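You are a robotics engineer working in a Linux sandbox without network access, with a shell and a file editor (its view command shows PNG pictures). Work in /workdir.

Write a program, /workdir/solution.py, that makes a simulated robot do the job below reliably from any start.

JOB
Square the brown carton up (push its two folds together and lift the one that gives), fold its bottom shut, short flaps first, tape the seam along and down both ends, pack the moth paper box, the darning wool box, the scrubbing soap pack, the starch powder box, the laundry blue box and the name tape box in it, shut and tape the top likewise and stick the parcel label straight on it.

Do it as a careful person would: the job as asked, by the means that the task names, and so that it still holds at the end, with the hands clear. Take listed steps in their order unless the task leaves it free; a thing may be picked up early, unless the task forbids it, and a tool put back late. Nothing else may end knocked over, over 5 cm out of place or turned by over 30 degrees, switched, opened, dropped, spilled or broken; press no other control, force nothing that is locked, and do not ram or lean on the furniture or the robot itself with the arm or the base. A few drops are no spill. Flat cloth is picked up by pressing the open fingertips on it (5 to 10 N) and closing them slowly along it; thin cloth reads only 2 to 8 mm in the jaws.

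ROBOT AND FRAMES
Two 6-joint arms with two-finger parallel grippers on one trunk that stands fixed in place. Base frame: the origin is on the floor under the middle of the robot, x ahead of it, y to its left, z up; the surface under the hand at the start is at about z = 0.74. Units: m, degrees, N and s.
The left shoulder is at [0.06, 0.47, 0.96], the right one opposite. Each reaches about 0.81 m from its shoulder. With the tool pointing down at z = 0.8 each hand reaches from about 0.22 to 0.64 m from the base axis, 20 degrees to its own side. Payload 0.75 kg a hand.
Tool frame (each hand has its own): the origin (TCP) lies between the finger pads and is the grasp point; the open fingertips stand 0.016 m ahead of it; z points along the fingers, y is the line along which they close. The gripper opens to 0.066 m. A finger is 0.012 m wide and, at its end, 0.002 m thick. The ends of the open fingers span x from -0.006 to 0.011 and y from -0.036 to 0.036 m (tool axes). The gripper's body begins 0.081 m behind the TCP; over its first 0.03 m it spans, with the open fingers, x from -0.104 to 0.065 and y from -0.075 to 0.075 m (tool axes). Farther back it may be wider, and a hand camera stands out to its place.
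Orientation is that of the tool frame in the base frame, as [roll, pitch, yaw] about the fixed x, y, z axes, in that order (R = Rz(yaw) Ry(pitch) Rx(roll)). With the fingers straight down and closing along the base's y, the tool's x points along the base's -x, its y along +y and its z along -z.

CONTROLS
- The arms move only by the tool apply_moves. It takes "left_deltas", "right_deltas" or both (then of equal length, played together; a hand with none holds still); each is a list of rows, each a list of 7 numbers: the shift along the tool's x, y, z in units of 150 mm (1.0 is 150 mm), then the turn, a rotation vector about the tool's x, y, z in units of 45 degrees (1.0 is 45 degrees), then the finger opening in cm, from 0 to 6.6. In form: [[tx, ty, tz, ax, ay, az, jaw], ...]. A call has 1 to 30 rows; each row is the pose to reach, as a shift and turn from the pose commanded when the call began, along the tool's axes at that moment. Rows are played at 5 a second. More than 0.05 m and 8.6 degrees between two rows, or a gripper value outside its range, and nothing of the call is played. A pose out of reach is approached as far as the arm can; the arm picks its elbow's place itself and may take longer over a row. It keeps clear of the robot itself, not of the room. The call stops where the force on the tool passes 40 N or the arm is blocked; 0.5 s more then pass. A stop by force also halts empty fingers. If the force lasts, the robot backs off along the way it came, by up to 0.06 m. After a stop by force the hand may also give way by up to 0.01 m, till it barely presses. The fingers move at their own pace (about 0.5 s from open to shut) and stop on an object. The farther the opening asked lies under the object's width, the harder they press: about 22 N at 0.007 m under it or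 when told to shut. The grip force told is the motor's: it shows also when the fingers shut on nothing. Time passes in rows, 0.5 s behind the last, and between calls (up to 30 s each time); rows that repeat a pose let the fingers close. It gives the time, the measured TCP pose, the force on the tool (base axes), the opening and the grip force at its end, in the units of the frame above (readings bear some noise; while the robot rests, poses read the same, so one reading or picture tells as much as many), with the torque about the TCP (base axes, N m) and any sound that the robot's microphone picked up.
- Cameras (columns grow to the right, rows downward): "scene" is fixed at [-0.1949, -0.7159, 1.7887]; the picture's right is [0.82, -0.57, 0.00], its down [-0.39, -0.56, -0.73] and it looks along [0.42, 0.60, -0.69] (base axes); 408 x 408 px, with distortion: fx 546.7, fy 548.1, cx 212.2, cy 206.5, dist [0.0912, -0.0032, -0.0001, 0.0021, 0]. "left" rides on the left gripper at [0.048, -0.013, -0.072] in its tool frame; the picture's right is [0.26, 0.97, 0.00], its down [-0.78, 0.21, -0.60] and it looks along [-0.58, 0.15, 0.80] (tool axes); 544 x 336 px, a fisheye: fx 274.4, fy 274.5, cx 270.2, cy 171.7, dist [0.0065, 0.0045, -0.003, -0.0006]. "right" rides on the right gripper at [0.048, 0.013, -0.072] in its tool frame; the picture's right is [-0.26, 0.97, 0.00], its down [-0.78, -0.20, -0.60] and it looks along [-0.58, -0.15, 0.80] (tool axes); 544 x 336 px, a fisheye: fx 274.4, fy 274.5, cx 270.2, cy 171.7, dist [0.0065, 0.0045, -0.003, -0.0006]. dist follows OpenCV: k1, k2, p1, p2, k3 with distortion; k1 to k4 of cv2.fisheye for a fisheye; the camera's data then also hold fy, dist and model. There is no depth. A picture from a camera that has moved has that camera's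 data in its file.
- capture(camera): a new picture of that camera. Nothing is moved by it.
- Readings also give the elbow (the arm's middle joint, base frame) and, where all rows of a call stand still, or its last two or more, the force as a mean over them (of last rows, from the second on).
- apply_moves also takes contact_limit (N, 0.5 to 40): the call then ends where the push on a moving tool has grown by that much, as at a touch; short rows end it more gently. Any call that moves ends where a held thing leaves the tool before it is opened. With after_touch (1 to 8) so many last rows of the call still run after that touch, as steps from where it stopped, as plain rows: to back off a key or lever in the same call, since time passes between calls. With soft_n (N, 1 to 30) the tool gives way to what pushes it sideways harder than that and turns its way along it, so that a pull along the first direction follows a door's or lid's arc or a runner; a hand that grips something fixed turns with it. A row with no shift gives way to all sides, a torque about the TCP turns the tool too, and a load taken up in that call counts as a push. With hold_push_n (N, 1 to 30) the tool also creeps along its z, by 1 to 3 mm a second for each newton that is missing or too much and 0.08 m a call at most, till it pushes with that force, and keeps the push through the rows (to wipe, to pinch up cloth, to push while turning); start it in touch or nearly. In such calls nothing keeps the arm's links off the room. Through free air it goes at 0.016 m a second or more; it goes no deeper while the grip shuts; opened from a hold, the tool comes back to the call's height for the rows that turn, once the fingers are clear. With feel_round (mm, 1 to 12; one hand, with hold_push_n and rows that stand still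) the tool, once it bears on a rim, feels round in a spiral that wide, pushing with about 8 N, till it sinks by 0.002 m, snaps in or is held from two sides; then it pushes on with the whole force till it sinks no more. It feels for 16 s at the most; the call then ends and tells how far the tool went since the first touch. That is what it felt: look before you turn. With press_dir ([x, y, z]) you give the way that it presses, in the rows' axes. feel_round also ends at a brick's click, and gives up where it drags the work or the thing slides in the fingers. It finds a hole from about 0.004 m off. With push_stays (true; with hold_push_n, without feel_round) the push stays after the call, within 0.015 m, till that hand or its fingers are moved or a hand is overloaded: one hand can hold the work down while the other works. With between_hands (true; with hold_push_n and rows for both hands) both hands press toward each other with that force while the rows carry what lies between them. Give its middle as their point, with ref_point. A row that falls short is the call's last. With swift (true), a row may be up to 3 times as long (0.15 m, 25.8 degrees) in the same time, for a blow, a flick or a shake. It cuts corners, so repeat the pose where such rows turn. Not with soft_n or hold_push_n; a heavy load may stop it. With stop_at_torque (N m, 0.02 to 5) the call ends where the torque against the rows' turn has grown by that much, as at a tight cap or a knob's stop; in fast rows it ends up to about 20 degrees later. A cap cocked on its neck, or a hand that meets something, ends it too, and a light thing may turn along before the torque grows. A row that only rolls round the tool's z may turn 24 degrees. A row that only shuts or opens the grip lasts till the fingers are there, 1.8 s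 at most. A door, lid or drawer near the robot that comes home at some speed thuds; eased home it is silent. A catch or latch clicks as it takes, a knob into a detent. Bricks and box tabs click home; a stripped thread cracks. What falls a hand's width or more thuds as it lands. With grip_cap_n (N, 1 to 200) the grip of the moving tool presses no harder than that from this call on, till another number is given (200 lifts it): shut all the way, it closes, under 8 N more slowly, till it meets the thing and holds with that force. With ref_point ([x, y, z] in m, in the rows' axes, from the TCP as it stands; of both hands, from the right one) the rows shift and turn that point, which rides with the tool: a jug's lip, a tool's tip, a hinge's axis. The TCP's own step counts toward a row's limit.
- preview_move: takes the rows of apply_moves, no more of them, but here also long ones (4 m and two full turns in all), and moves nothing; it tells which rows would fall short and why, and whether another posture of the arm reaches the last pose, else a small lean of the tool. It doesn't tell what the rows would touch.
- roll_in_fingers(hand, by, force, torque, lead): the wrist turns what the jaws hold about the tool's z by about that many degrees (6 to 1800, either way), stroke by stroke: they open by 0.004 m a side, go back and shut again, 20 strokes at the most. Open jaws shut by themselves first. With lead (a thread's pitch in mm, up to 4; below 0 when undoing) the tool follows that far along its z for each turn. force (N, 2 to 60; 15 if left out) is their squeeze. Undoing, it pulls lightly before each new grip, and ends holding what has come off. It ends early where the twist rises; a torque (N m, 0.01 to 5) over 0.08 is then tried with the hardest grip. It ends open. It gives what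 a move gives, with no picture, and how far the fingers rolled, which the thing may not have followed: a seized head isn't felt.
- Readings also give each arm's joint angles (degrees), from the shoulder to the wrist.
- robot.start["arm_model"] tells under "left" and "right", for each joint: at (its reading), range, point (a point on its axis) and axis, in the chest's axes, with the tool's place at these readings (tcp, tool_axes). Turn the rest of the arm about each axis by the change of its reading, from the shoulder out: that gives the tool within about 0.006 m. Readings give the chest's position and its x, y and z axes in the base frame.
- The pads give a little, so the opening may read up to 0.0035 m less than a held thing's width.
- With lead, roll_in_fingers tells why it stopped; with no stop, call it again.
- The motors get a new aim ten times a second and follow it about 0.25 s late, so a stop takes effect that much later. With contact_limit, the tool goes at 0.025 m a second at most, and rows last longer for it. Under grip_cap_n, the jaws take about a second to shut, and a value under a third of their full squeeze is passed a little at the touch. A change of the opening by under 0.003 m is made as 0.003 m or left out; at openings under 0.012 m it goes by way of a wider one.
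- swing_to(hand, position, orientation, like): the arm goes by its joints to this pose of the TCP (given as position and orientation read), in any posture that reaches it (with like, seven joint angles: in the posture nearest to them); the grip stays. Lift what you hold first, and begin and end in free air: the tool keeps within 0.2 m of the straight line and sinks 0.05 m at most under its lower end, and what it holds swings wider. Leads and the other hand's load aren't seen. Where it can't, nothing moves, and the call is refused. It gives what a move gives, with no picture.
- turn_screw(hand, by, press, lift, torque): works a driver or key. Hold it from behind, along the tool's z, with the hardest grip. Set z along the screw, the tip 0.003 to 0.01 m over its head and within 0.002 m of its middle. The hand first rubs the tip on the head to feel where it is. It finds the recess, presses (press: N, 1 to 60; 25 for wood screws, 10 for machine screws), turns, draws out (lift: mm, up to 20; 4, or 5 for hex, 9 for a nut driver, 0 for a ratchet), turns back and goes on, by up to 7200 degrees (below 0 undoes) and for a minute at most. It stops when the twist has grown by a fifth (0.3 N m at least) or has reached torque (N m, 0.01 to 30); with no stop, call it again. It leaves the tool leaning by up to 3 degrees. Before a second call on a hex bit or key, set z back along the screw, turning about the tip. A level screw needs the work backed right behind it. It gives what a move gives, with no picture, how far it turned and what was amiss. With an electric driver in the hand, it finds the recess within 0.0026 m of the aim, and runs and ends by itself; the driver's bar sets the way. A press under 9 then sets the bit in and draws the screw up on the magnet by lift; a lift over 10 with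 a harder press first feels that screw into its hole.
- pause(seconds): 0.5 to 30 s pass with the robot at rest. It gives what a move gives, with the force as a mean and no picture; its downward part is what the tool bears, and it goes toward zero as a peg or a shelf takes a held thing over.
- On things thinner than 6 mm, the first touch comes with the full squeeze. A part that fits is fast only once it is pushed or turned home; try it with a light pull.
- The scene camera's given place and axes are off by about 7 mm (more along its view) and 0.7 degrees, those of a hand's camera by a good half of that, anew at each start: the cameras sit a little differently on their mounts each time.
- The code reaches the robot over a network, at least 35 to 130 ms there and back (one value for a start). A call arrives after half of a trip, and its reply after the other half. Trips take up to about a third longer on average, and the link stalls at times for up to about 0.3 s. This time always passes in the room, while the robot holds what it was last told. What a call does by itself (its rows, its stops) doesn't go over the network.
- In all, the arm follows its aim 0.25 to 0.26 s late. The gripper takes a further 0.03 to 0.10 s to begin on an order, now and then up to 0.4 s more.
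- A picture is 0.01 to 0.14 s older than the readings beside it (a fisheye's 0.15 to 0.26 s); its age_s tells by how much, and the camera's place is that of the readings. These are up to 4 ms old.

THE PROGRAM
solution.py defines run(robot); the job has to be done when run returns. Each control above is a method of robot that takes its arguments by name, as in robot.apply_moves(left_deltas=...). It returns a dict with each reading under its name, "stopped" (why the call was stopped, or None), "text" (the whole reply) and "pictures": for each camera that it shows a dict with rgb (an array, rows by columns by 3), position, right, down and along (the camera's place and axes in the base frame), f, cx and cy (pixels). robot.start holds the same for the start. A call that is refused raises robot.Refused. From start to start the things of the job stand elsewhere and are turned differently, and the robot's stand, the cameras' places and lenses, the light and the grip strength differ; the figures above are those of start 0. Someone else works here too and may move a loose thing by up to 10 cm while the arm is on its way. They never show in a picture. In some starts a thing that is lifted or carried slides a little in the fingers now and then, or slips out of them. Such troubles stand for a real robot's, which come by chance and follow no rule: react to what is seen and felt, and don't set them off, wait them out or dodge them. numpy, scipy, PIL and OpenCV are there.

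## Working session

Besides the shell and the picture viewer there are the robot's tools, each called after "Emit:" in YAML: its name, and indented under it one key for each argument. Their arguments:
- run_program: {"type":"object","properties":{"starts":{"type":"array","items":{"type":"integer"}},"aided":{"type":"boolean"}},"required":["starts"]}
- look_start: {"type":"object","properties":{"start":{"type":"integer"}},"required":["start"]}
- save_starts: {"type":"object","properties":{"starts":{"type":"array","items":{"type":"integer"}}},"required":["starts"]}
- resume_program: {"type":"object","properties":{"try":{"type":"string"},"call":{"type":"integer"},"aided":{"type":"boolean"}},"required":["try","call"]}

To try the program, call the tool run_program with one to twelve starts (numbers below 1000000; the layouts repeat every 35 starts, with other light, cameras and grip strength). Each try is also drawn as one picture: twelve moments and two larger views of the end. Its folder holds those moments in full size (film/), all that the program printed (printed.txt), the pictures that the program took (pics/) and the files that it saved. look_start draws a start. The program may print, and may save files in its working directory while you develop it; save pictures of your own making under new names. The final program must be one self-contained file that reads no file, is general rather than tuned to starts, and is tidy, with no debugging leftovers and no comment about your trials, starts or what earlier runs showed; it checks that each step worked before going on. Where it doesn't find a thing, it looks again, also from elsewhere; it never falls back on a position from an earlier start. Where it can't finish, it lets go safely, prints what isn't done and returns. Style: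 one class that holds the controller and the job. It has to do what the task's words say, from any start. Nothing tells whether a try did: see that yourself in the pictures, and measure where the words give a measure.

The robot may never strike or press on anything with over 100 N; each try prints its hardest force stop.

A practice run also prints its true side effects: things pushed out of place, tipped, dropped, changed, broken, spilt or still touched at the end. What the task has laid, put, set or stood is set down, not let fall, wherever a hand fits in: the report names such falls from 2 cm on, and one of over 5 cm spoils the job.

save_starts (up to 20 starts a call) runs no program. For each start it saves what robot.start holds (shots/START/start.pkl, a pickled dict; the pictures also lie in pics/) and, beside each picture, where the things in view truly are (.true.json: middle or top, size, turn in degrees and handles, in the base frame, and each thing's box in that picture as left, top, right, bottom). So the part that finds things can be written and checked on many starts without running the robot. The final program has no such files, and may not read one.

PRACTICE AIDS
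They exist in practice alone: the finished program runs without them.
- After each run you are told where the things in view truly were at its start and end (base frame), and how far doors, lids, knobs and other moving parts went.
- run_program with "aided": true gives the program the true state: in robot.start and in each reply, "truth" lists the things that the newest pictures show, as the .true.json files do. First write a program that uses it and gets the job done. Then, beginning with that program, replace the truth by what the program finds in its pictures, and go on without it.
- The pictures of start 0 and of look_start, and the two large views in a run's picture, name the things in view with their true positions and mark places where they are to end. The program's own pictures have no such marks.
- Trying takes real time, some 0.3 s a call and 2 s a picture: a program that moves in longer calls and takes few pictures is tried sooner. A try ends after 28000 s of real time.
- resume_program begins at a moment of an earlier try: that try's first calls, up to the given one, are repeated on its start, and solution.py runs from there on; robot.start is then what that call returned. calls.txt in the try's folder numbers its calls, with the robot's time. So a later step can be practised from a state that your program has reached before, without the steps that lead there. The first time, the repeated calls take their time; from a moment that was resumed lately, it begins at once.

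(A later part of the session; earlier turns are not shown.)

```bash
cd /workdir; cat src/50_sight.py src/60_job.py
```

```text
    # ------------------------------------------------------------ seeing

    def capture(self, hand):
        picture = self.call("capture", camera=hand)["pictures"][hand]
        return place(view_of(hand, self.reading(hand), picture), self.arm[hand].fault)

    def viewpoints(self, hand, target, distance, slants, turns, rolls):
        """Joint angles from which a hand's camera sees the target above the fingers."""
        eye, mount = self.cameras[hand]
        home = heading(SHOULDER[hand] - target)
        for slant, turned, roll in itertools.product(slants, turns, rolls):
            look = rz(home + turned) @ ry(slant) @ axes(-UP, X) @ rz(roll)
            R = look @ rx(-10) @ mount.T
            easy, q = posture(hand, [aim(target - distance * look[:, 2], R, eye)])
            if easy > 0.6 and q[4] > 0 and self.room(hand, q)[1:].min() > 0.03:
                yield q

    def view_from(self, hand, q):
        self.arm[hand].jaw = 6.6
        self.travel(**{hand: q})
        return self.capture(hand)

    def look(self, hand, target, distance=0.38, slants=(15, 30, 45), turns=(0, -25, 25), rolls=range(0, 360, 45)):
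        """A view of the target from the posture that is nearest."""
        options = (list(self.viewpoints(hand, target, distance, slants, turns, rolls))
                   or list(self.viewpoints(hand, target, distance + 0.06, (10, 30, 50), (0, -40, 40), range(0, 360, 45))))
        if not options:
            raise Failed(f"the {hand} camera has no view of {np.round(target, 2)}")
        return self.view_from(hand, min(options, key=lambda q: sweep(q - self.arm[hand].q)))

    def tour(self, hand, target, count=7):
        """Views of the target from postures that differ as much as they can."""
        options = list(self.viewpoints(hand, target, 0.37, (5, 25, 42), (-70, -35, 0, 35, 70), range(0, 360, 30)))
        chosen = [self.arm[hand].q]
        for _ in range(count):
            chosen.append(max(options, key=lambda q: min(np.linalg.norm((q - other) * JOINT_SWEEP) for other in chosen)))
        chosen, views = chosen[1:], []
        while chosen:
            chosen.sort(key=lambda q: sweep(q - self.arm[hand].q))
            views.append(self.view_from(hand, chosen.pop(0)))
        return views

    def calibrate(self):
        """Find the flat carton, and from many views of it how far each arm is from its readings."""
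        flat = resting(carton_plates(LYING, self.carton.wall, self.carton.flaps))
        for attempt in range(3):
            views = [self.look(hand, vec(0.44, y, TABLE), 0.42, (10 + 10 * attempt, 30), (0,))
                     for hand, y in zip(HANDS, (0.15, -0.05))]
            cells = largest(chart(views, "carton") > 0.4)
            if len(cells) < 1500:
                continue
            for hand in HANDS:
                self.withdraw(OTHER[hand])
                views += self.tour(hand, cells.mean(axis=0))
            middle, size, angle = cv2.minAreaRect(np.float32(largest(chart(views, "carton") > 0.5)[:, :2]))
            yaw = wrap(angle + 90 * (size[0] > size[1]), 180) - 90

            def shape(x):
                for view in views:
                    place(view, x[3:].reshape(2, 12)[HANDS.index(view.hand)])
                return set_down(flat, *x[:3])

            _, x = fit(views, "carton", shape, [vec(*middle, yaw, *np.zeros(24))], vec(0.03, 0.03, 10, *FAULT_SPREAD, *FAULT_SPREAD))
            if np.median([agreement([view], "carton", shape(x)) for view in views]) > 0.8 and min(
                    agreement([view], "carton", shape(x)) for view in views) > 0.55:
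                for hand, fault in zip(HANDS, x[3:].reshape(2, 12)):
                    self.arm[hand].fault, self.arm[hand].q = fault, self.arm[hand].q + fault[:6]
                    self.arm[hand].p, self.arm[hand].R = forward(hand, self.arm[hand].q)
                self.expect(pose=x[:3])
                return views
        raise Failed("the flat carton was not found")

    def survey(self):
        """Find the things, the board, the free part of the table and a place on it to work at."""
        views = self.calibrate()
        for hand, x, y in (("right", 0.42, -0.5), ("right", 0.55, -0.35), ("left", 0.42, 0.55), ("left", 0.55, 0.35)):
            views.append(self.look(hand, vec(x, y, TABLE), 0.42, (10, 25), (0,)))
        carton = self.blocks["carton"].distances(MAP.reshape(-1, 3)).reshape(MAP.shape[:2]) < 0
        self.free = chart(views, "table") > 0.3
        middle = np.abs(MAP[0, :, 1]) < 0.5
        edge = MAP[np.argmax((self.free & ~carton)[:, middle].sum(axis=1) > 0.6 * (~carton)[:, middle].sum(axis=1)), 0, 0]
        self.free = shrunk(grown(self.free | carton, 5), 5) & (MAP[..., 0] > edge)
        self.bench = vec(max(0.38, edge + 0.07), 0.015, -86)
        white = (chart(views, "white") > 0.3) & ~self.free & (MAP[..., 0] > 0.6)
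        board = largest(cv2.morphologyEx(np.uint8(grown(white, 3)), cv2.MORPH_OPEN, np.ones((3, 50), np.uint8)) > 0)
        if len(board):
            foot = board[board[:, 0] < board[:, 0].min() + 0.03]
            low, high = foot.min(axis=0), foot.max(axis=0)
            self.blocks["board"] = Block(vec(low[0] + 0.15, (low[1] + high[1]) / 2), 0, (0.3, high[1] - low[1]), BOARD_TOP)
        for name in (GUN, LABEL, *ITEMS):
            if not any(self.accept(name, recognise(group, name)) for group in (views, *([view] for view in views[::-1]))):
                self.seek(name)
        self.blocks["table"] = self.blocks["table"]._replace(top=TABLE)
        self.gun_home = self.blocks[GUN]

    def accept(self, name, block):
        """Note where a thing was seen, unless that is off the table or it was mistaken for a part of another."""
        if block is None or not on_map(hulls(self.free), block.centre[None])[0] or name != GUN and any(
                self.blocks[other].distances(block.centre[None])[0] < -0.02 for other in (GUN, "board", "carton") if other in self.blocks):
            return False
        self.blocks[name] = block
        if name == LABEL:
            self.blocks["feeder"] = block._replace(centre=block.centre + 0.0256 * rz(block.yaw)[:, 0], size=(0.118, 0.12))
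        return True

    def seek(self, name):
        """Look for a thing, first where it was and then all over the table."""
        known = self.blocks.get(name)
        near = known.centre if known else vec(0.45, 0.4 if name in ITEMS else -0.4, TABLE)
        others = [vec(x, y, TABLE) for x in (0.38, 0.58) for y in (-0.55, -0.33, -0.11, 0.11, 0.33, 0.55)]
        for index, target in enumerate([near, near] + sorted(others, key=lambda other: np.linalg.norm(other - near))):
            view = self.look(HANDS[int(target[1] < 0)], target, rolls=range(index % 2 * 90, 360, 180))
            if self.accept(name, recognise([view], name, known)):
                return
        raise Failed(f"the {name} was not found")

    def expect(self, **state):
        """Note the state of the carton."""
        carton = self.carton
        vars(carton).update(state)
        corners = resting(carton_plates(carton.attitude, carton.wall, carton.flaps)).reshape(-1, 3)
        self.blocks["carton"] = Block(vec(*carton.pose[:2], TABLE), carton.pose[2], 2 * np.abs(corners[:, :2]).max(axis=0),
                                      TABLE + corners[:, 2].max())

    def see_carton(self, walls=()):
        """Measure the carton's place and the angles of its walls and of the flaps that are up; gives the views."""
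        carton = self.carton
        guesses = [carton.flaps] + [carton.seen] * bool(np.abs(carton.flaps - carton.seen).max() > 15)
        for attempt in range(3):
            middle = vec(*carton.pose[:2], (TABLE + self.blocks["carton"].top) / 2)
            views = [self.look(hand, middle, 0.4 + 0.02 * attempt, (25, 40), ((0, -25, 25), (-40,), (40,))[attempt])
                     for hand in HANDS]
            poses = [carton.pose] + [(*spot, carton.pose[2] + turned) for turned in (0, -35, 35)
                                     for spot in spots(views, "carton", middle[2] - TABLE, len(views))]
            starts = [(*pose, wall) for pose in poses for wall in (carton.wall, *walls)]
            score, pose, wall, flaps = max((measure_carton(views, carton.attitude, starts, flaps) for flaps in guesses),
                                           key=lambda option: option[0])
            if score > 0.8:
                self.expect(pose=pose, wall=wall, flaps=flaps, seen=flaps.copy())
                return views
        raise Failed("the carton is not as it should be")

    # ------------------------------------------------------------ taking and putting down

    def obstacles(self, *ignored):
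        return [block for name, block in self.blocks.items() if name not in ignored]

    def attempt(self, step, *arguments):
        """Do a step; after a mishap clear the hands. Tells whether it worked."""
        try:
            step(*arguments)
            return True
        except Failed as trouble:
            print(f"Mishap: {trouble}.")
            if step != self.let_go:
                self.insist(self.let_go)
            return False

    def insist(self, step, *arguments, tries=5):
        if not any(self.attempt(step, *arguments) for _ in range(tries - 1)):
            step(*arguments)

    def let_go(self):
        """Stop pressing, lift the hands and put back what they hold."""
        for hand, arm in self.arm.items():
            self.rest(hand)
            if arm.p[2] < TABLE + 0.25:
                self.shift(hand, 0.08 * UP - 0.03 * arm.R[:, 2] * (1, 1, 0), step=0.015)
        for hand, arm in self.arm.items():
            if arm.put_back and self.width(hand) > 0.012:
                arm.put_back()
            arm.held, arm.load, arm.put_back = NOTHING, None, None

    def confirm(self, name, hand):
        """Measure a thing from where the hand is; it has to be about where it was planned for."""
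        before = self.blocks[name]
        if not self.accept(name, recognise([self.capture(hand)], name, before)):
            self.seek(name)
        block = self.blocks[name]
        if np.linalg.norm(block.centre - before.centre) > 0.025 or abs(wrap(block.yaw - before.yaw)) > 12 or block.size != before.size:
            raise Failed(f"the {name} has moved")
        return block

    def take(self, name, hand, grip, width, force):
        self.withdraw(OTHER[hand])
        self.travel(**{hand: [point._replace(jaw=6.6) for point in way_in(grip, self.blocks[name].pose)]})
        _, above, there = way_in(grip, self.confirm(name, hand).pose)
        self.go(hand, above)
        self.settle(hand)
        if self.go(hand, there, step=0.005, contact_limit=12):
            raise Failed(f"the fingers met something beside the {name}")
        self.settle(hand)
        self.grip(hand, 0, 8, grip_cap_n=force)
        if abs(self.width(hand) - width) > 0.006:
            self.grip(hand, grip.jaw)
            raise Failed(f"the {name} was not gripped")

    def check_hold(self, hand, name):
        if self.width(hand) < 0.012:
            raise Failed(f"the {name} slipped out")

    def release(self, hand, jaw):
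        self.grip(hand, jaw)
        arm = self.arm[hand]
        arm.held, arm.load, arm.put_back = NOTHING, None, None

    def lower(self, hand, point):
        """Set down what a hand holds, at this waypoint or where it meets something before it."""
        self.settle(hand)
        self.go(hand, point._replace(jaw=None), step=0.005, contact_limit=7)

    def take_item(self, name, hand, grip):
        self.take(name, hand, grip, self.blocks[name].size[1], 10)
        block, arm = self.blocks[name], self.arm[hand]
        height = block.top - TABLE
        arm.held = (cuboid((*block.size, height), UP * height / 2) - grip.p) @ grip.R
        arm.put_back = lambda: self.put_item(name, hand, grip, block)
        self.shift(hand, 0.1 * UP, step=0.02)
        self.check_hold(hand, name)

    def put_item(self, name, hand, grip, block):
        high, _, there = path = way_in(grip._replace(jaw=0), block.pose)
        self.travel(**{hand: path})
        self.go(hand, [path[1], raised(there, 0.012)])
        self.check_hold(hand, name)
        self.lower(hand, raised(there, -0.002))
        self.release(hand, grip.jaw)
        self.go(hand, [raised(there, 0.035, grip.jaw), raised(high, 0, grip.jaw)])
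        self.blocks[name] = block

    def take_gun(self):
        self.take(GUN, "right", GUN_GRIP, 0.021, 200)
        block, arm = self.blocks[GUN], self.arm["right"]
        arm.load = 3.5, 0.085 * GUN_IN_TOOL[:, 0]
        arm.held = vec((0.2, 0, 0), (0.2, -0.04, 0), (0.1, 0.07, 0), (0.1, -0.045, 0), (-0.1, 0, 0)) @ GUN_IN_TOOL.T
        arm.put_back = lambda: self.put_gun(block)
        if not self.shift("right", 0.05 * UP, step=0.006):
            self.shift("right", 0.16 * UP, step=0.012)
        self.check_hold("right", GUN)

    def put_gun(self, block):
        path = gun_way_down(block.pose)
        self.travel(right=path)
        self.go("right", path[1])
        self.check_hold("right", GUN)
        self.settle("right")
        self.go("right", path[2:], step=0.01)
        self.release("right", GUN_GRIP.jaw)
        self.shift("right", 0.12 * UP)
        self.blocks[GUN] = block

    # ------------------------------------------------------------ making room

    def in_the_way(self, block):
        """Whether a block stands where the carton or the hands at it will pass, or before an item that is hard to reach."""
        carton, bench = self.carton, self.bench
        places = [Block(bench, bench[2], (0.36, 0.34), TABLE), Block(bench, bench[2], (0.54, 0.12), TABLE)]
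        if carton.attitude == LYING and carton.wall < 45:
            middle, yaw = vec(*carton.pose[:2], 0), self.squaring_yaw()
            if yaw != carton.pose[2]:
                places += [Block(middle, between, (0.5, 0.29), TABLE) for between in np.linspace(carton.pose[2], yaw, 4)]
            squared = vec(*(middle - 0.02 * rz(yaw)[:, 0])[:2], yaw)
            places.append(Block(middle - 0.025 * rz(yaw)[:, 1], yaw, (0.43 + 2.6 * (block.top - TABLE), 0.09), TABLE))
            places += [Block(pose, pose[2], (0.29, 0.3), TABLE) for pose in np.linspace(squared, bench, 5)]
        for far in (self.blocks[name] for name in self.stranded if self.blocks[name].size != block.size):
            inward = unit((SHOULDER["left"] - far.centre) * (1, 1, 0))
            places.append(Block(far.centre + 0.09 * inward, heading(inward), (0.18, 0.12), TABLE))
        return any(block.gap(place) < 0 for place in places)

    def vacant(self, block, ignored, margin):
        """Whether a block would stand on the free table, away from all things and from where the carton needs room."""
        points = block.footprint()
        return (on_map(self.free, points).mean() > 0.9 and not self.in_the_way(block)
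                and all(other.distances(points).min() > margin for other in self.obstacles("table", ignored)))

    def packing_choice(self, name, block):
        """The merit, hand and grip with which an item is best taken to be packed."""
        blocks = self.obstacles(name, "carton") + [Block(self.bench, self.bench[2], (0.27, 0.29), TABLE + 0.19)]
        grips = [(hand, packing_grip(hand, name, block, flip)) for hand in HANDS for flip in (0, 180)]
        return max(((merit(hand, way_in(grip, block.pose), blocks), hand, grip) for hand, grip in grips),
                   key=lambda option: option[0])

    def plan_move(self, name):
        """A hand, a grip and a place for an item from which it is easy to pack; None if there are none."""
        block, blocks = self.blocks[name], self.obstacles(name)
        grips = [(merit(hand, way_in(grip, block.pose), blocks) - abs(lean) / 200 + 5 * offset, hand, grip)
                 for hand in HANDS for lean in range(-45, 61, 15) for offset in (0, -0.02) for flip in (0, 180)
                 for grip in [item_grip(block, lean, offset, flip)]]
        grips = [option[1:] for option in sorted(grips, key=lambda option: -option[0])[:4] if option[0] > 0]
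        places = [vec(x, y, TABLE) for x in np.arange(0.3, 0.67, 0.03) for y in np.arange(-0.66, 0.7, 0.03)]
        places.sort(key=lambda place: np.linalg.norm(place - vec(0.45, np.copysign(0.42, place[1]), TABLE)) + (place[1] < 0))
        for margin, (hand, grip), place in itertools.product((0.05, 0.03), grips, places):
            for turned in (0, -30, 30, -60, 60, 90, -90) if np.linalg.norm(place - SHOULDER[hand]) < 0.7 else ():
                there = block._replace(centre=place, yaw=heading(place - SHOULDER[hand]) + turned - heading(-grip.R[:, 0]))
                if (self.vacant(there, name, margin) and merit(hand, way_in(grip, there.pose), blocks) > 0.7
                        and self.packing_choice(name, there)[0] > 0.8):
                    return hand, grip, there
        return None

    def plan_rake(self, name):
        """A hand, a side, a lean and a length for pulling an item toward the hand's shoulder; None if there are none."""
        block, blocks = self.blocks[name], self.obstacles(name)
        for lean, hand in itertools.product((15, 22, 29, 36, 43, 50), HANDS):
            away = (block.centre - SHOULDER[hand]) * (1, 1, 0)
            outward = unit(away) @ rz(block.yaw)[:, 1]
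            side, pull = np.sign(outward), np.clip((np.linalg.norm(away) - 0.565) / max(abs(outward), 0.5), 0.03, 0.13)
            swept = block._replace(centre=block.centre - side * pull / 2 * rz(block.yaw)[:, 1], size=np.add(block.size, (0, pull)))
            if (merit(hand, rake_way(block, side, lean, pull), blocks) > 0.2
                    and all(swept.gap(other) > 0 for other in self.obstacles(name, "table", *ITEMS))):
                return hand, side, lean, pull
        return None

    def rake(self, name, hand, side, lean, pull):
        self.look(hand, self.blocks[name].centre, 0.3)
        block = self.confirm(name, hand)
        path = rake_way(block, side, lean, pull)
        self.travel(**{hand: path})
        self.go(hand, path[1])
        self.settle(hand)
        if not self.go(hand, path[2], step=0.005, contact_limit=10):
            self.go(hand, path[3], step=0.006, contact_limit=18)
        self.shift(hand, path[4].p - path[3].p)
        self.blocks[name] = block._replace(centre=block.centre - side * pull * rz(block.yaw)[:, 1])
        self.seek(name)

    def ready(self, name):
        block = self.blocks[name]
        return not self.in_the_way(block) and self.packing_choice(name, block)[0] > 0.4

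    def improve(self, name):
        """Move an item to a better place, or pull it nearer; tells whether there was a way to."""
        plan = self.plan_move(name)
        if plan:
            self.take_item(name, *plan[:2])
            self.put_item(name, *plan)
            return True
        plan = self.plan_rake(name)
        if plan:
            self.rake(name, *plan)
        return bool(plan)

    def park_gun(self):
        """Move the gun to the nearest place that is out of the way."""
        gun, blocks = self.blocks[GUN], self.obstacles(GUN)
        options = [gun._replace(centre=vec(x, y, TABLE), yaw=yaw) for x in np.arange(0.3, 0.7, 0.03)
                   for y in np.arange(-0.75, -0.2, 0.03) for yaw in range(-105, 76, 15)]
        options.sort(key=lambda there: np.linalg.norm(there.centre - gun.centre) + abs(there.yaw - gun.yaw) / 600)
        for margin, there in itertools.product((0.03, 0.015), options):
            if self.vacant(there, GUN, margin) and merit("right", gun_way_down(there.pose), blocks) > 0.5:
                self.take_gun()
                self.put_gun(there)
                return
        raise Failed("there is no room for the tape gun")

    def make_room(self):
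        """Move aside what is in the carton's way, and bring near what could not be packed from where it is."""
        if self.in_the_way(self.blocks[GUN]):
            self.park_gun()
        for _ in range(18):
            names = sorted((name for name in ITEMS if name in self.blocks and not self.ready(name)),
                           key=lambda name: np.linalg.norm(self.blocks[name].centre - SHOULDER["left"]))
            self.stranded &= set(names)
            if not any(map(self.improve, names)):
                far = {name for name in names if self.packing_choice(name, self.blocks[name])[0] < 0}
                if far <= self.stranded:
                    return
                self.stranded |= far
```

```bash
cd /workdir; cat src/62_square.py src/64_seal.py
```

```text
    # ------------------------------------------------------------ squaring and turning the carton

    def at_carton(self, path, hand="left"):
        x, y, yaw = self.carton.pose
        return placed(path, x, y, yaw + 180 * HANDS.index(hand))

    def squaring_yaw(self):
        """The direction in which the flat carton has to lie for both hands to reach its folds."""
        yaw = self.carton.pose[2]
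        return yaw if -110 < yaw < -68 else np.clip(yaw, -98, -80)

    def twist_flat(self):
        """Turn the flat carton where it lies, by pushing its folds at opposite corners."""
        (x, y, start), goal = self.carton.pose, self.squaring_yaw()
        heights = np.full(2, TABLE)

        def stage(yaw, gap, up):
            reach = rz(yaw) @ vec(-(LONG + SHORT) / 2 - gap, np.copysign(0.1, start - goal), 0)
            return fold_aims(yaw, vec(x, y, heights[0] + up) + reach, vec(x, y, heights[1] + up) - reach, (-10, -10))

        self.travel(*pair([stage(start, 0.015, 0.1), stage(start, 0.015, 0), stage(goal, 0, 0)]))
        self.move(*stage(start, 0.015, 0.02))
        self.settle(*HANDS)
        for index, hand in enumerate(HANDS):
            self.touch(hand, -0.035 * UP)
            heights[index] = self.point(hand, TIP_EDGE)[2]
        self.move(*stage(start, 0.015, 0.003))
        self.settle(*HANDS)
        self.move(*pair(stage(yaw, 0, 0.003) for yaw in np.linspace(start, goal, 6)), step=0.006)
        self.move(*pair([stage(goal, 0.012, 0.01), stage(goal, 0.012, 0.1)]))
        self.expect(pose=vec(x, y, goal))

    def left_fold(self):
        x, y, yaw = self.carton.pose
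        return vec(x, y, TABLE) - (LONG + SHORT * cosd(self.carton.wall)) / 2 * rz(yaw)[:, 0]

    def plant(self):
        """Set the left fingertips on the table below them; gives their place."""
        self.settle(*HANDS)
        self.touch("left", -0.035 * UP)
        place = self.point("left", TIP_EDGE)
        self.go("left", Aim(push=-3 * UP))
        return place

    def span(self):
        return np.linalg.norm(self.point("left", TIP_EDGE) - self.point("right", TIP_EDGE))

    def prise(self, height):
        """Push the folds of the flat carton together and lift the right one, so that it stays a little open."""
        start, yaw = self.carton.wall, self.carton.pose[2]
        along, far, _ = rz(yaw).T
        fold, fingers = self.left_fold() - 0.03 * far, partial(fold_aims, yaw)

        def rise(angle):
            return SHORT * (along * cosd(angle) + UP * sind(angle))

        left, right = fold - 0.008 * along, fold + (LONG + 0.01) * along + rise(start - 2)
        self.travel(*pair(fingers(left + up * UP, right + up * UP) for up in (0.1, 0.02)))
        self.move(*fingers(left + 0.02 * UP, right + 0.025 * UP))
        left = self.plant()
        if start < 6:
            self.touch("right", -0.05 * UP)
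            right[2] = self.point("right", TIP_EDGE)[2] + height
            self.shift("right", 0.008 * UP)
        self.go("right", [fingers(left, right - k * along)[1] for k in (0, 0.005)], step=0.004)
        self.settle("right")
        self.go("right", fingers(left, right - 0.022 * along, push=3 * along)[1], step=0.004)
        right[:2] = self.point("right", TIP_EDGE)[:2]
        self.move(Aim(push=13 * along - 3 * UP), fingers(left, right, push=(22 if start < 12 else 5) * along)[1])
        span, slide = self.span(), ZERO

        def stage(angle, force, leans=(0, 0), share=0.0, up=0.006):
            tip, offset = right - 0.005 * along + rise(max(angle, start)) - rise(start), share * slide
            return fingers(left + up * UP + offset, tip + offset, leans, force * unit(tip - left))

        def swing(*stages):
            self.move(*pair(stage(*values) for values in stages), step=0.008, swivel=3)

        for leans in ((0, 0), (-10, -10), (8, -10), (8, 8), (-10, 8), (0, 0)) if start < 12 else ():
            swing((start + 12, 22, leans, 0, 0.005))
            if span - self.span() > 0.002:
                break
        swing((24, 12), (35, 7, (0, 0), 0, 0.008))
        if start > 12 or span - self.span() > 0.008:
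            slide = vec(*self.bench[:2], TABLE) - LONG / 2 * along - self.left_fold()
            slide += max(0, 0.08 - slide @ along) * along
            swing((55, 4, (8, -8), 0.5, 0.012), (72, 3, (18, -12), 1, 0.012), (88, 3, (25, -12), 1, 0.012))
            self.call("pause", seconds=2)
            swing((70, 2, (18, -12), 1, 0.012), (50, 2, (8, -8), 1, 0.01), (32, 1, (0, -4), 1, 0.008))
            self.expect(pose=self.carton.pose + (*(slide - 0.01 * along)[:2], 0), wall=max(start, 22))
        swing((self.carton.wall - 8, 0, (0, 0), 1))
        self.move(*([Aim(self.arm[hand].p + SIDE[hand] * 0.015 * along + up * UP) for up in (0.005, 0.12)] for hand in HANDS))

    def overbend(self, seconds):
        """Raise the right fold till the carton leans to the left, and hold it there so that the creases set."""
        start, yaw = self.carton.wall, self.carton.pose[2]
        along, fold = rz(yaw)[:, 0], self.left_fold()

        def fork(angles, force=1.0):
            return placed([fork_aim(angle, force) for angle in angles], *fold[:2], yaw)

        stop = fold_aims(yaw, fold - 0.01 * along, ZERO, (27, 0))[0]
        first = fork([start], 0)[0]
        beside = first._replace(p=first.p + 0.045 * along + 0.003 * UP)
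        self.travel([raised(stop, 0.1), stop], [raised(beside, 0.08), beside, *fork([93, 137])])
        self.move(raised(stop, 0.02), beside)
        fold = self.plant()
        if self.go("right", fork(np.linspace(start, 93, 8)), step=0.008):
            raise Failed("the carton does not give")
        self.go("left", [Aim(self.arm["left"].p - back * along + up * UP, push=ZERO) for back, up in ((0.03, 0.02), (0.12, 0.16))])
        if self.now["right_wrist_force"][2] < 3:
            raise Failed("the carton slid away")
        self.go("right", fork(np.linspace(93, 137, 8)), step=0.01)
        self.call("pause", seconds=seconds)
        self.go("right", fork(range(130, 89, -8), 0.2), step=0.012)
        self.shift("right", 0.03 * along + 0.06 * UP, 5.0, ZERO)
        self.expect(pose=vec(*(fold + (LONG / 2 + CARD) * along)[:2], yaw), wall=90)

    def square(self):
        heights, seconds = itertools.cycle((0.002, 0.004, 0.0, 0.006, 0.001, 0.003)), 6
        for _ in range(9):
            self.see_carton(walls=(2, 20, 45, 70, 90))
            if self.carton.wall > 84:
                return
            if self.carton.wall > 12 and self.left_fold()[1] < self.bench[1] + LONG / 2 + 0.04:
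                self.overbend(seconds)
                seconds = min(30, 2 * seconds)
                continue
            self.make_room()
            if self.carton.wall < 6 and self.squaring_yaw() != self.carton.pose[2]:
                self.twist_flat()
            else:
                self.prise(next(heights))
        raise Failed("the carton does not stay square")

    def handle(self, attitude, roll, hold):
        """Squeeze the carton between the hands, turn it to an attitude and set it down at the work place."""
        carton = self.carton
        start, first = carton.pose.copy(), carton.attitude
        start[2] = self.bench[2] + wrap(start[2] - self.bench[2], 180)

        def stage(share, up=0.0, gap=0.0, force=0.0):
            now = first + share * (attitude - first)
            height = up - carton_plates(now, 90, carton.flaps)[..., 2].min()
            return [placed(squeeze_aim(hand, now, roll, hold, height, gap, force), *(start + share * (self.bench - start)))
                    for hand in HANDS]

        lift = 0.015 if attitude != first else 0.005
        carrying = [stage(share, lift, 0, 13) for share in np.linspace(0, 1, 10)]
        self.travel(*pair([stage(0, 0.08, 0.04), stage(0, 0, 0.02), *carrying]))
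        self.move(*stage(0, 0, 0.02))
        self.settle(*HANDS)
        self.move(*pair([stage(0), stage(0, force=13)]), step=0.008)
        self.move(*pair(carrying), step=0.015)
        self.move(*stage(1, force=13), step=0.005)
        self.move(*pair([stage(1), stage(1, 0, 0.03)]), step=0.01)
        self.move(*stage(1, 0.1, 0.05))
        self.expect(pose=self.bench.copy(), attitude=attitude, wall=90)

    def centre_carton(self):
        """See the carton, and bring it back to the work place if it has strayed; gives the views."""
        for _ in range(3):
            views = self.see_carton()
            off = self.carton.pose - self.bench
            if np.linalg.norm(off[:2]) < 0.025 and off[0] < 0.018 and abs(wrap(off[2], 180)) < 8:
                return views
            inverted = self.carton.attitude == INVERTED
            self.handle(self.carton.attitude, 90 if inverted else -90, ZERO if inverted else 0.028 * Y)
        raise Failed("the carton does not stay at the work place")

    def invert(self):
        self.handle(INVERTED, 90, 0.05 * UP)

    def set_upright(self):
        if self.carton.attitude == INVERTED:
            self.centre_carton()
            self.handle(LYING, 90, 0.05 * UP)
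        self.see_carton()
        self.handle(UPRIGHT, -90, vec(0, 0.03, 0.05))

    def spin(self):
        """Turn the carton end for end where it stands, in two quarter turns between two fingertips."""
        height = self.rim() - 0.03
        for distance, lever, start in ((SHORT / 2 + 0.0055, 0.09, wrap(self.carton.pose[2] + 90, 180)), (LONG / 2 + 0.0055, 0.06, 0)):
            def stage(azimuth, gap=0.0, up=0.0):
                return placed(couple_aims(azimuth, distance + gap + 0.008 * cosd(azimuth), lever, height + up), *self.carton.pose[:2], 0)

            path = [stage(start, 0.02, 0.06), stage(start, 0.02), *map(stage, np.linspace(start, 92, 10)),
                    stage(92, 0.02), stage(92, 0.03, 0.06)]
            self.travel(*pair(path))
            self.move(*path[1])
            self.settle(*HANDS)
            self.move(*pair(path[2:-2]), step=0.012)
            self.move(*pair(path[-2:]))
            self.expect(pose=vec(*self.carton.pose[:2], 0 if lever > 0.07 else self.bench[2]))

    # ------------------------------------------------------------ flaps and tape

    def rim(self):
        """The height above the table of the long flaps' creases at the end that is up."""
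        return HEIGHT + (FLAP if self.carton.attitude == INVERTED else CARD / 2)

    def upper_flaps(self):
        return self.carton.flaps[int(self.carton.attitude == UPRIGHT)]

    def flap(self, hand, long):
        """Which of the flaps that are up a hand works on."""
        left = hand == "left"
        return 2 * (left != (self.carton.attitude == UPRIGHT)) if long else 1 + 2 * left

    def bend(self, long, ways, goals, seconds):
        """Bend a flap with each hand that has a goal, hold it so that the crease sets, and let it spring back."""
        flaps = self.upper_flaps()
        ways = {hand: self.at_carton(ways(flaps[self.flap(hand, long)], goal), hand) for hand, goal in goals.items()}
        self.travel(**{hand: there for hand, (there, _) in ways.items()})
        stopped = self.move(**{hand: there[1] for hand, (there, _) in ways.items()})
        self.settle(*ways)
        if stopped or self.move(**{hand: there[2:] for hand, (there, _) in ways.items()}, step=0.012):
            raise Failed("a flap does not give")
        self.call("pause", seconds=seconds)
        self.move(**{hand: back for hand, (_, back) in ways.items()}, step=0.015)
        for hand, goal in goals.items():
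            flaps[self.flap(hand, long)] = 0.635 * (goal - 6) if goal > 0 else 0.47 * goal
        self.expect()

    def flare(self):
        """Bend the long flaps outward, so that the hand fits in between them."""
        def at(angle, force=0.0, gap=0.0):
            return long_flap_aim(self.rim(), angle, -1, force, gap)

        def ways(start, goal):
            return ([raised(at(start, gap=0.015), 0.06), at(start, gap=0.015),
                     *(at(angle, 6 * (angle != start)) for angle in np.linspace(start, goal, 7))],
                    [*map(at, np.linspace(goal + 10, -10, 6)), raised(at(-10), 0.06)])

        self.bend(True, ways, dict.fromkeys(HANDS, -56), 1)

    def fold_short_flaps(self):
        """In the packed carton the flaps go only as far down as the items let them."""
        def at(angle, radius=0.06, force=0.0):
            return short_flap_aim(self.rim() - CARD, angle, radius, force)

        def ways(start, goal):
            return ([raised(at(start - 25, 0.07), 0.06), at(start - 25, 0.07),
                     *(at(angle, force=4.5 * (angle > start)) for angle in np.linspace(start, goal, 11))],
                    [*map(at, np.linspace(goal - 15, 0.5 * goal, 5)), at(20, 0.13)])

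        self.bend(False, ways, dict(zip(HANDS, (142, 104) if self.carton.attitude == UPRIGHT else (148, 148))), 22)

    def fold_long_flaps(self, hands=HANDS):
        def at(angle, force=0.0, gap=0.0):
            return long_flap_aim(self.rim(), angle, 1, force, gap, -52 - self.carton.pose[2])

        def ways(start, goal):
            return ([raised(at(start, gap=0.018), 0.06), at(start, gap=0.018),
                     *(at(angle, 6 * (angle > start)) for angle in np.linspace(start, goal, 11))],
                    [*map(at, range(80, 29, -10)), raised(at(30), 0.06)])

        self.bend(True, ways, dict.fromkeys(hands, 90), 12)
        self.upper_flaps()[SHORT_FLAPS] = 88

    def fold_over(self):
        """The right hand holds its short flap down, and the left one folds a long flap over it."""
        start = self.upper_flaps()[self.flap("right", False)]
        path = [holding_aim(self.rim() - CARD, angle, 4 * (angle > start)) for angle in (start - 25, start, 80, 96)]
        path = self.at_carton([raised(path[0], 0.06), *path], "right")
        self.travel(right=path)
        self.go("right", path[1])
        self.settle("right")
        self.go("right", path[2:], step=0.008)
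        self.fold_long_flaps(["left"])
        self.go("right", [Aim(path[-1].p - 0.09 * path[-1].R[:, 2], push=ZERO), raised(path[0], 0.03)])

    def pin(self):
        """Press both long flaps shut with the left hand's open fingers, near the left end."""
        def at(up, force=0.0):
            return aim(vec(-0.07, 0, self.rim() + CARD / 2 + up), leaning(45), TIP, 6.6, -force * UP)

        self.travel(left=self.at_carton([at(0.085), at(0)]))
        self.settle("left")
        self.go("left", self.at_carton([at(0), at(0, 22)]), step=0.008)
        self.upper_flaps()[LONG_FLAPS] = 90
        self.expect()

    def lay_tape(self):
        """Roll tape up the right end and along the seam to past its middle, and cut it by lifting the gun."""
        def at(x, z, slope=105, push=ZERO):
            return self.at_carton(roller_aim(x, self.rim() + CARD / 2 + z, slope, push))

        over = [at(0.122, 0.012, push=-4 * X), at(0.122, 0.03), at(0.095, 0.03), at(0.095, 0.01, push=-5 * UP),
                at(0.05, 0.008, 110, -5 * UP), at(-0.02, 0.008, 115, -5 * UP)]
        self.travel(right=[at(0.17, 0.06), at(0.15, -0.048), *over])
        for x in (0.126, 0.12, 0.132):
            self.check_hold("right", GUN)
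            self.go("right", at(0.15, -0.048))
            self.settle("right")
            self.heard = []
            self.go("right", [at(0.14, -0.048), at(x, -0.048, push=-6 * X)], step=0.006)
            self.go("right", at(x, -0.006, push=-6 * X), step=0.005)
            if "rip" in " ".join(self.heard):
                break
            self.go("right", at(0.15, -0.006))
        self.go("right", over, step=0.006)
        self.go("right", at(-0.02, 0.17, 115), step=0.012)
        self.go("right", at(0.2, 0.17, 110))

    def taped(self):
        """Whether tape shows on the right end and along the right half of the seam."""
        top, pose = self.rim() + CARD / 2, self.carton.pose
        wall = [(LONG / 2 + CARD, 0, top - down) for down in np.linspace(0.01, 0.035, 6)]
        seam = [(x, 0, top) for x in np.linspace(-0.005, 0.11, 16)]
        view = self.look("right", set_down([vec(0.08, 0, top)], *pose)[0], 0.3, (45, 55), (0, 20, 40))
        for line in (wall, seam):
            points = set_down([np.add(line, y * Y) for y in (-0.009, 0.009, -0.055, 0.055)], *pose)
            saturation, seen = shows(view, "saturation", points)
            if not seen[2:].any() or np.mean(seen[:2] & (saturation[:2] > np.median(saturation[2:][seen[2:]]) + 0.1)) < 0.85:
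                return False
        return True

    def tape_half(self):
        self.centre_carton()
        self.take_gun()
        place = self.blocks[GUN]
        self.pin()
        self.lay_tape()
        self.shift("left", 0.1 * UP, push=ZERO)
        self.put_gun(place)
        self.see_carton()
        if not self.taped():
            raise Failed("the tape is not all there")

    def tape(self):
        """Tape the seam with two strips that overlap in its middle, each from one end of the carton."""
        self.insist(self.tape_half)
        self.spin()
        self.insist(self.tape_half)
        self.upper_flaps()[:] = 90

    def spread_flaps(self):
        """Leave the carton at the work place with its long flaps leaning outward; gives the last views."""
        for _ in range(4):
            views = self.centre_carton()
            if self.upper_flaps()[LONG_FLAPS].max() < -12:
                return views
            self.flare()
        raise Failed("the long flaps do not stay apart")

    def fold_flaps(self):
        """Fold the flaps that are up, the short ones first."""
        for _ in range(7):
            self.centre_carton()
            short, long = self.upper_flaps()[SHORT_FLAPS], self.upper_flaps()[LONG_FLAPS]
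            if short.min() < 40:
                self.flare() if long.max() > -12 else self.fold_short_flaps()
            elif long.min() > 35:
                return
            elif self.carton.attitude == UPRIGHT and long.max() < 35:
                self.fold_over()
            else:
                self.fold_long_flaps()
        raise Failed("the flaps do not stay folded")
```

```bash
cd /workdir; cat src/66_pack.py src/90_run.py; cat dev/tail.py; cat dev/exp.py | head -120; cat dev/mk.sh
```

```text
    # ------------------------------------------------------------ packing

    def contains(self, views, name):
        """Whether an item's colour shows inside the open carton."""
        inside = set_down([resting(cuboid((LONG - 0.02, SHORT - 0.02, 0.04)))], *self.carton.pose)
        opening = set_down([cuboid((LONG, SHORT, 0.001), HEIGHT * UP)], *self.carton.pose)
        return sum((patches(view, ITEMS[name][0]).cells & (beyond(view, inside, view.rays) < 0)
                    & (beyond(view, opening, view.rays) < 0)).sum() for view in views) > 20

    def put_in(self, name):
        if not self.ready(name):
            self.make_room()
        easy, hand, grip = self.packing_choice(name, self.blocks[name])
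        if easy < 0:
            raise Failed(f"the {name} is out of reach")
        self.take_item(name, hand, grip)
        block, (along, across, below) = self.blocks[name], SLOTS[name] * vec(-SIDE[hand], -SIDE[hand], 1)
        height, flip = block.top - TABLE, rz(heading(grip.R[:, 2]))

        def at(x, share, z, tilt):
            turned = rx(np.copysign(tilt, across)) @ flip
            return self.at_carton(Aim(vec(x, share * across, z) + turned @ (grip.p - UP * height / 2), turned @ grip.R), hand)

        z = 2 * CARD + below + block.size[1] / 2 * sind(20) + height / 2 * cosd(20)
        path = [at(0.4 * along - 0.07, 0, 0.24, 0), at(0.4 * along - 0.02, 0.25, 0.225, 5), at(0.6 * along, 0.6, 0.16, 15),
                at(along, 1, z + 0.04 + 0.03 * (not below), 20), at(along, 1, z + 0.012, 20), at(along, 1, z, 20)]
        self.travel(**{hand: path})
        self.check_hold(hand, name)
        self.go(hand, path[1:5], step=0.015)
        self.lower(hand, path[5])
        self.release(hand, 100 * block.size[1] + 0.9)
        self.go(hand, path[3::-1], step=0.015)

    def pack(self):
        """Put the items in, one after the other, and see each lie inside."""
        views = self.spread_flaps()
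        for name in [name for name in ITEMS if name in self.blocks]:
            tries = 0
            while not self.contains(views, name):
                if tries == 7:
                    raise Failed(f"the {name} is not in the carton")
                self.attempt(self.put_in, name)
                views, tries = self.spread_flaps(), tries + 1
            del self.blocks[name]
            self.stranded.discard(name)

    # ------------------------------------------------------------ the label

    def label_place(self):
        """Where the label belongs: along the seam on the near flap, its gripped end to the right."""
        x, y, yaw = self.carton.pose
        return vec(*(rz(yaw) @ vec(0.04, -0.042, 0))[:2] + (x, y), yaw + 180)

    def plan_label(self):
        """The plainest pinch that both takes the label off the feeder and lays it on the carton."""
        below = self.blocks["carton"]._replace(top=TABLE + SHUT_HEIGHT - 0.012)
        pinches = itertools.product((0, 15, -15, 30, -30, 45, -45), (20, 30, 40, 50), (1, -1))
        pinches = sorted(pinches, key=lambda pinch: abs(pinch[0]) / 1.5 + pinch[1])
        for least, (skew, pitch, roll) in itertools.product((0.5, 0), pinches):
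            if (merit("right", placed(label_way_off(skew, pitch, roll), *self.blocks[LABEL].pose), self.obstacles(LABEL, "feeder")) > least
                    and merit("right", placed(label_way_down(skew, roll), *self.label_place()), [below, *self.obstacles("carton")]) > least):
                return skew, pitch, roll
        raise Failed("the label is out of reach")

    def take_label(self):
        self.withdraw("left")
        self.seek(LABEL)
        skew, pitch, roll = self.plan_label()
        before, pinch, *away = path = placed(label_way_off(skew, pitch, roll), *self.blocks[LABEL].pose)
        self.travel(right=[raised(before, 0.06), *path])
        self.go("right", before)
        self.settle("right")
        self.go("right", pinch, step=0.006)
        self.settle("right")
        self.grip("right", 0, 6, grip_cap_n=200)
        self.arm["right"].held = vec(*itertools.product((-0.04, 0.04), (-0.03 * roll,), (0.12,)))
        self.go("right", away[0]._replace(jaw=0), step=0.005)
        self.go("right", away[1]._replace(jaw=0), step=0.01)
        return label_way_down(skew, roll)

    def see_label(self, held):
        """How far the label, held above its place or lying on it, is off that place: x and y in its axes, and its turn."""
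        x, y, yaw = self.label_place()
        view = self.look("left", vec(x, y, TABLE + SHUT_HEIGHT + 0.06 * held), 0.28, (20, 35))
        grip = vec(0.057 - 0.102 * cosd(36), 0, SHUT_HEIGHT + 0.102 * sind(36) + 0.04) if held else vec(-0.045, 0, SHUT_HEIGHT)

        def shape(off):
            sheet = cuboid((*LABEL_SIZE, 0.0005), 0.045 * X) @ ry(off[3]).T + grip
            return set_down([sheet @ rz(off[2]).T + (*off[:2], 0)], x, y, yaw)

        score, off = fit([view], "white", shape, [vec(0, 0, turned, 36 * held) for turned in (0, -20, 20)],
                         vec(0.015, 0.015, 12, 8 if held else 0.5))
        if score < 0.65:
            raise Failed("the label is not " + ("in the fingers" if held else "on the carton"))
        return off[:3]

    def rub(self, strokes):
        """Press the label on with the left fingertips; each stroke is (from, to, across) in the label's axes."""
        def at(x, y, up=0.0, force=0.0):
            return placed(aim(vec(x, y, SHUT_HEIGHT + 0.002 + up), rz(180) @ leaning(30), TIP, 0, -force * UP), *self.label_place())

        for start, end, y in strokes:
            self.go("left", at(start, y, 0.015))
            self.settle("left")
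            self.go("left", [at(start, y), at(start, y, -0.003, 7), at(end, y, -0.003, 7)], step=0.008)

    def stick_label(self):
        self.see_carton()
        path, (x, y, yaw) = self.take_label(), self.label_place()
        self.travel(right=placed(path, x, y, yaw))
        self.settle("right")
        off = self.see_label(held=True)
        path = placed(path, *(vec(x, y, 0) - rz(yaw - off[2]) @ vec(*off[:2], 0))[:2], yaw - off[2])
        self.go("right", path[0])
        self.settle("right")
        self.go("right", path[1:], step=0.006)
        self.travel(left=[placed(aim(vec(0.05, 0, SHUT_HEIGHT + 0.05), rz(180) @ leaning(30), TIP, 0), x, y, yaw)])
        self.rub([(0.04, -0.01, 0)])
        self.release("right", 0.8)
        back = -unit(path[-1].R[:, 2] * (1, 1, 0))
        self.shift("right", 0.03 * back, step=0.005)
        self.shift("right", 0.08 * back + 0.06 * UP)
        self.shift("left", 0.03 * UP, push=ZERO)
        for across in (0.022, -0.022):
            self.rub([(0.048, -0.05, across)])
            self.shift("left", 0.03 * UP, push=ZERO)
        self.shift("left", 0.06 * UP)
        self.withdraw("right")
        if abs(self.see_label(held=False)[2]) > 5:
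            print("The label is not straight.")

    # ------------------------------------------------------------ the job

    def return_gun(self):
        """Put the gun back where it was found; the parcel makes way if it has to."""
        home = self.gun_home
        if home.gap(self.blocks["carton"]) < 0.04:
            self.bench = self.bench + (0, 0.08, 0)
            self.centre_carton()
        for _ in range(3):
            self.seek(GUN)
            gun = self.blocks[GUN]
            if np.linalg.norm(gun.centre - home.centre) < 0.025 and abs(wrap(gun.yaw - home.yaw)) < 12:
                return
            self.take_gun()
            self.put_gun(home)
        raise Failed("the tape gun is not back in its place")

    def run(self):
        steps = [("find the things", self.survey), ("make room", self.make_room), ("square the carton", self.square),
                 ("turn it bottom up", self.invert), ("fold the bottom", self.fold_flaps), ("tape the bottom", self.tape),
                 ("turn it upright", self.set_upright), ("pack it", self.pack),
                 ("fold the top", self.fold_flaps), ("tape the top", self.tape), ("stick the label on", self.stick_label),
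                 ("put the tape gun back", self.return_gun)]
        try:
            while steps:
                self.insist(steps[0][1])
                steps.pop(0)
        except (Failed, self.robot.Refused) as trouble:
            print(f"Stopped: {trouble}. Not done: {', '.join(name for name, _ in steps)}.")
        self.finish()

    def finish(self):
        """Let go of everything and take the hands away."""
        for step in (self.let_go, lambda: self.withdraw("left"), lambda: self.withdraw("right")):
            try:
                step()
            except (Failed, self.robot.Refused) as trouble:
                print(f"While clearing the hands: {trouble}.")


def run(robot):
    Packer(robot).run()


# ======================================================================= practice only
import pickle, json, os, builtins, traceback
A=np.array
def print(*a,**k):
    if os.path.exists('.link'):
        with open('log.txt','a') as f: builtins.print(*a,file=f)
    else: builtins.print(*a,**k)
def f3(v,n=3): return '['+' '.join(f'{x:.{n}f}' for x in v)+']'
def conv(x,out):
    if out and isinstance(x,(Block,Aim)): return ('@'+type(x).__name__,*x)
    if not out and type(x) is tuple and x and isinstance(x[0],str) and x[0][0]=='@': return globals()[x[0][1:]](*x[1:])
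    if type(x) is dict: return {k:conv(v,out) for k,v in x.items()}
    if type(x) is list: return [conv(v,out) for v in x]
    if type(x) is SimpleNamespace: return SimpleNamespace(**conv(vars(x),out))
    return x
class Dev(Packer):
    def __init__(s,robot,state=None):
        s.n=0; s.T={}; s.last=[]; s.loud=True; Packer.__init__(s,robot); s.note(robot.start)
        if state:
            st=conv(pickle.load(open('/workdir/runs/'+state+'.state','rb')),False); s.loud=True
            for h in HANDS: vars(s.arm[h]).update(vars(st['arm'][h]))
            vars(s.carton).update(vars(st.pop('carton'))); st.pop('arm'); s.__dict__.update(st)
            if 'B' in st: s.blocks={k:Block(*b) for k,b in st['B'].items()}
    def note(s,r):
        for t in r.get('truth') or []: s.T[t['name']]=t
    def call(s,name,**kw):
        r=Packer.call(s,name,**kw); s.n+=1; s.note(r); s.reply=r
        if name=='apply_moves':
            x=[l for l in r['text'].split('\n') if not l.startswith(('time','left_','right_','chest','left joints allow','right joints allow','stops so far'))]
            if x and 'as much as was asked' not in x[0]: print('  >>',s.n,' | '.join(x)[:150])
        return r
    def play(s,tracks,**kw):
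        for h,t in tracks.items():
            if not t: return None
            Q=A([s.arm[h].q]+[x[0] for x in t]); w=[]
            if min(margin(q) for q in Q)<1.5: w.append('LIMIT '+f3(min(Q,key=margin),0))
            if np.abs(np.diff(Q,axis=0)).max()>25: w.append('JUMP')
            if max(stretch(h,*forward(h,q)) for q in Q)>REACH-1e-4: w.append('REACH')
            if w: print('  !!',s.n,h,*w)
        q0={h:nearest(h,s.arm[h].q,*s.pose(h)) for h in tracks}; st=Packer.play(s,tracks,**kw)
        with open('data.pkl','ab') as f:
            for h in tracks: a=s.arm[h]; pickle.dump(dict(n=s.n,h=h,st=st,rows=len(tracks[h]),q=a.q,way=a.way,trim=a.trim,push=a.push,q0=q0[h],qm=nearest(h,a.q,*s.pose(h)),qc=nearest(h,a.q,*a.command),F=s.now[h+'_wrist_force']),f)
        if s.film and s.n>=s.film: s.snap('f')
        return st
    film=0
    def save(s,name):
        pickle.dump(conv({k:v for k,v in s.__dict__.items() if k not in('robot','now','reply')},True),open(name+'.state','wb')); print('CHECKPOINT',name,'call',s.n)
    def show(s,tag='',hands=HANDS):
        for h in ([hands] if isinstance(hands,str) else hands):
            p,R=s.pose(h); a=s.arm[h]
            print(f"{s.n} {tag} {h[0].upper()} p{f3(p)} e{f3((p-a.p)*1000,0)} r{f3(rotvec(R@a.R.T),0)} F{f3(s.now[h+'_wrist_force'],0)} w{s.width(h)*1000:.1f} q{f3(a.q[3:],0)}")
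    def capture(s,h):
        v=Packer.capture(s,h); s.last=s.reply.get('truth') or []; cv2.imwrite(f'v{s.n:04d}{h[0]}.png',s.reply['pictures'][h]['rgb'][:,:,::-1])
        pickle.dump(dict(hand=h,q=v.q,pic={k:x for k,x in s.reply['pictures'][h].items() if k!='rgb'},fault=s.arm[h].fault,truth=s.last,way=s.arm[h].way,load=s.arm[h].load,w=s.width(h),tag=getattr(s,'tag','')),open(f'v{s.n:04d}{h[0]}.pkl','wb')); v.n=s.n
        return v
    def pic(s,cam,name=None):
        r=s.call('capture',camera=cam); p=r['pictures'][cam]
        if name: s.keep(p,name,r.get('truth'))
        s.last=r.get('truth') or []
        return p
    def keep(s,p,name,truth=None):
        cv2.imwrite(f'{name}.png',p['rgb'][:,:,::-1]); json.dump({k:(v.tolist() if hasattr(v,'tolist') else v) for k,v in p.items() if k!='rgb'}|{'truth':truth,'read':{k:v for k,v in s.now.items() if k.startswith(('left_','right_'))}},open(name+'.json','w'))
    def tell(s,tag=''):
        o=[]
        for t in s.last:
            n=t['name']
            if n=='brown carton': o.append(f"C{f3(t['centre'])} yaw{t['yaw']} tilt{t['tilt']}")
            elif n.startswith('brown carton') and 'now' in t and (abs(t['now'])>3 or 'wall' in n): o.append(''.join(w[:2] for w in n.split()[2:4])+f"={t['now']:.0f}")
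            elif n=='brown carton inside': o.append('in'+f3(t['top'])+f" y{t['yaw']:.0f}")
            elif n=='red tape gun' and t['centre'][2]>0.772: o.append(f"G{f3(t['centre'])} yaw{t['yaw']} tilt{t['tilt']} h{t.get('handles')}")
        print('   T',tag,' '.join(sorted(o)))
    def wall(s):
        a=[180-t['now'] if 'back' in t['name'] else t['now'] for t in s.last if t['name'].endswith('wall') and 'now' in t]
        return a[0] if a else -1
    def snap(s,name,cams=('scene',)):
        seen={}
        for c in cams: s.pic(c,f'{s.n:03d}_{name}_{c[0]}'); seen.update({t['name']:t for t in s.last})
        s.last=list(seen.values()); s.tell(name)
    def accept(s,name,block):
        ok=Packer.accept(s,name,block); t=s.T.get('red '+name if name==GUN else name)
        if block is None: print('  see',s.n,name[:8],'NONE')
        elif t: print('  see',s.n,name[:8],'ok' if ok else 'REJ',f3(block.centre[:2]),'%.0f'%block.yaw,'err',f3((block.centre[:2]-t['centre'][:2])*1000,0),'%.0f'%wrap(block.yaw-t['yaw'],90),'' if name not in ITEMS or block.size[1]>.04 else 'ON SIDE')
        else: print('  see',s.n,name[:8],'ok' if ok else 'REJ',f3(block.centre[:2]),'%.0f'%block.yaw)
        return ok
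    def see_carton(s,*a,**k):
        V=Packer.see_carton(s,*a,**k); c=s.carton
        print('  carton',s.n,f3(c.pose[:2]),'%.0f'%c.pose[2],'wall %.0f'%c.wall,f3(s.upper_flaps(),0),'views',len(V)); s.tell()
        return V
    def steps(s,text):
        for st in text.split(','):
            st=st.strip(); s.insist(getattr(s,st)) if "(" not in st else (eval("s."+st.replace(";",",")), s.save(f"c{s.n}"))
    def insist(s,step,*a,**k):
        print(f"--- {step.__name__} call {s.n} t={s.now['time']:.0f}"); r=Packer.insist(s,step,*a,**dict(k,tries=s.TRIES))
        if step!=s.let_go and not any(x.put_back for x in s.arm.values()): s.save(f"c{s.n}")
        return r
    TRIES=3
    def travel(s,*a,**k):
        if s.n>s.LIMIT: raise KeyboardInterrupt
        return Packer.travel(s,*a,**k)
    LIMIT=1500
    def put_in(s,name):
        print('  put_in',name,s.n); Packer.put_in(s,name); s.save(f"c{s.n}")
    def contains(s,views,name):
        r=Packer.contains(s,views,name); t=s.T.get(name)
        if r or name in getattr(s,'tried',()): print('  contains',name[:8],r,t and (f3(t['centre']),t['yaw'],t.get('tilt')))
        s.tried=getattr(s,'tried',())+(name,); return r
    def taped(s):
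        r=Packer.taped(s); print('  taped',s.n,r); return r
    def see_label(s,held):
        r=Packer.see_label(s,held); print('  label',s.n,held,f3(r)); return r

def run(robot):
    try: trial(robot)
    except BaseException as e: print('CRASH','\n'.join(l for l in traceback.format_exc().split('\n') if '~~' not in l and '^^' not in l)[-900:])
def roller(d,tag):
    d.pic('scene'); g=d.T['red tape gun']; c=d.T['brown carton inside']; s=rz(wrap(c['yaw']+90,180)-90)[:,0]; C=A(g['centre'])-A(c['top']); v=A(g['centre'])-A(g['handles'][0])
    al=np.degrees(np.arctan2(-v[2],v@s))+10.6; x=C@s+.142*cosd(al)-.051*sind(al); z=g['centre'][2]-.142*sind(al)-.051*cosd(al)-TABLE-d.rim()-CARD/2
    a=d.arm['right']; p,R=d.pose('right'); e=p+R@GUN_ROLLER-a.p-a.R@GUN_ROLLER
    print(d.n,tag,'true x %.0f z %.0f n %.0f slope %.0f'%(x*1e3,z*1e3,1e3*(C+1.5*v)@np.cross(UP,s),al),'err s %.0f z %.0f'%(e@s*1e3,e[2]*1e3),'F s %.0f z %.0f'%(A(d.now['right_wrist_force'])@s,d.now['right_wrist_force'][2]),'w %.1f'%(d.width('right')*1e3),d.heard,f3(c['top'][:2])); d.heard=[]
def gunrel(d,tag):
    d.pic('scene'); p,R=d.pose('right'); t=[t for t in d.last if t['name']=='red tape gun']
    print(d.n,tag,'t%.1f'%d.now['time'],'w%.1f'%(1000*d.width('right')),t and (f3((A(t[0]['centre'])-p)@R*1000,0),f3((A(t[0]['handles'][0])-p)@R*1000,0)),d.heard); d.heard=[]
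#!/bin/bash
# src/*.py + practice subclass + helper experiments + stdin -> solution.py
cd /workdir; cat src/*.py dev/tail.py dev/exp.py - > solution.py; python3 -c "import solution"
```

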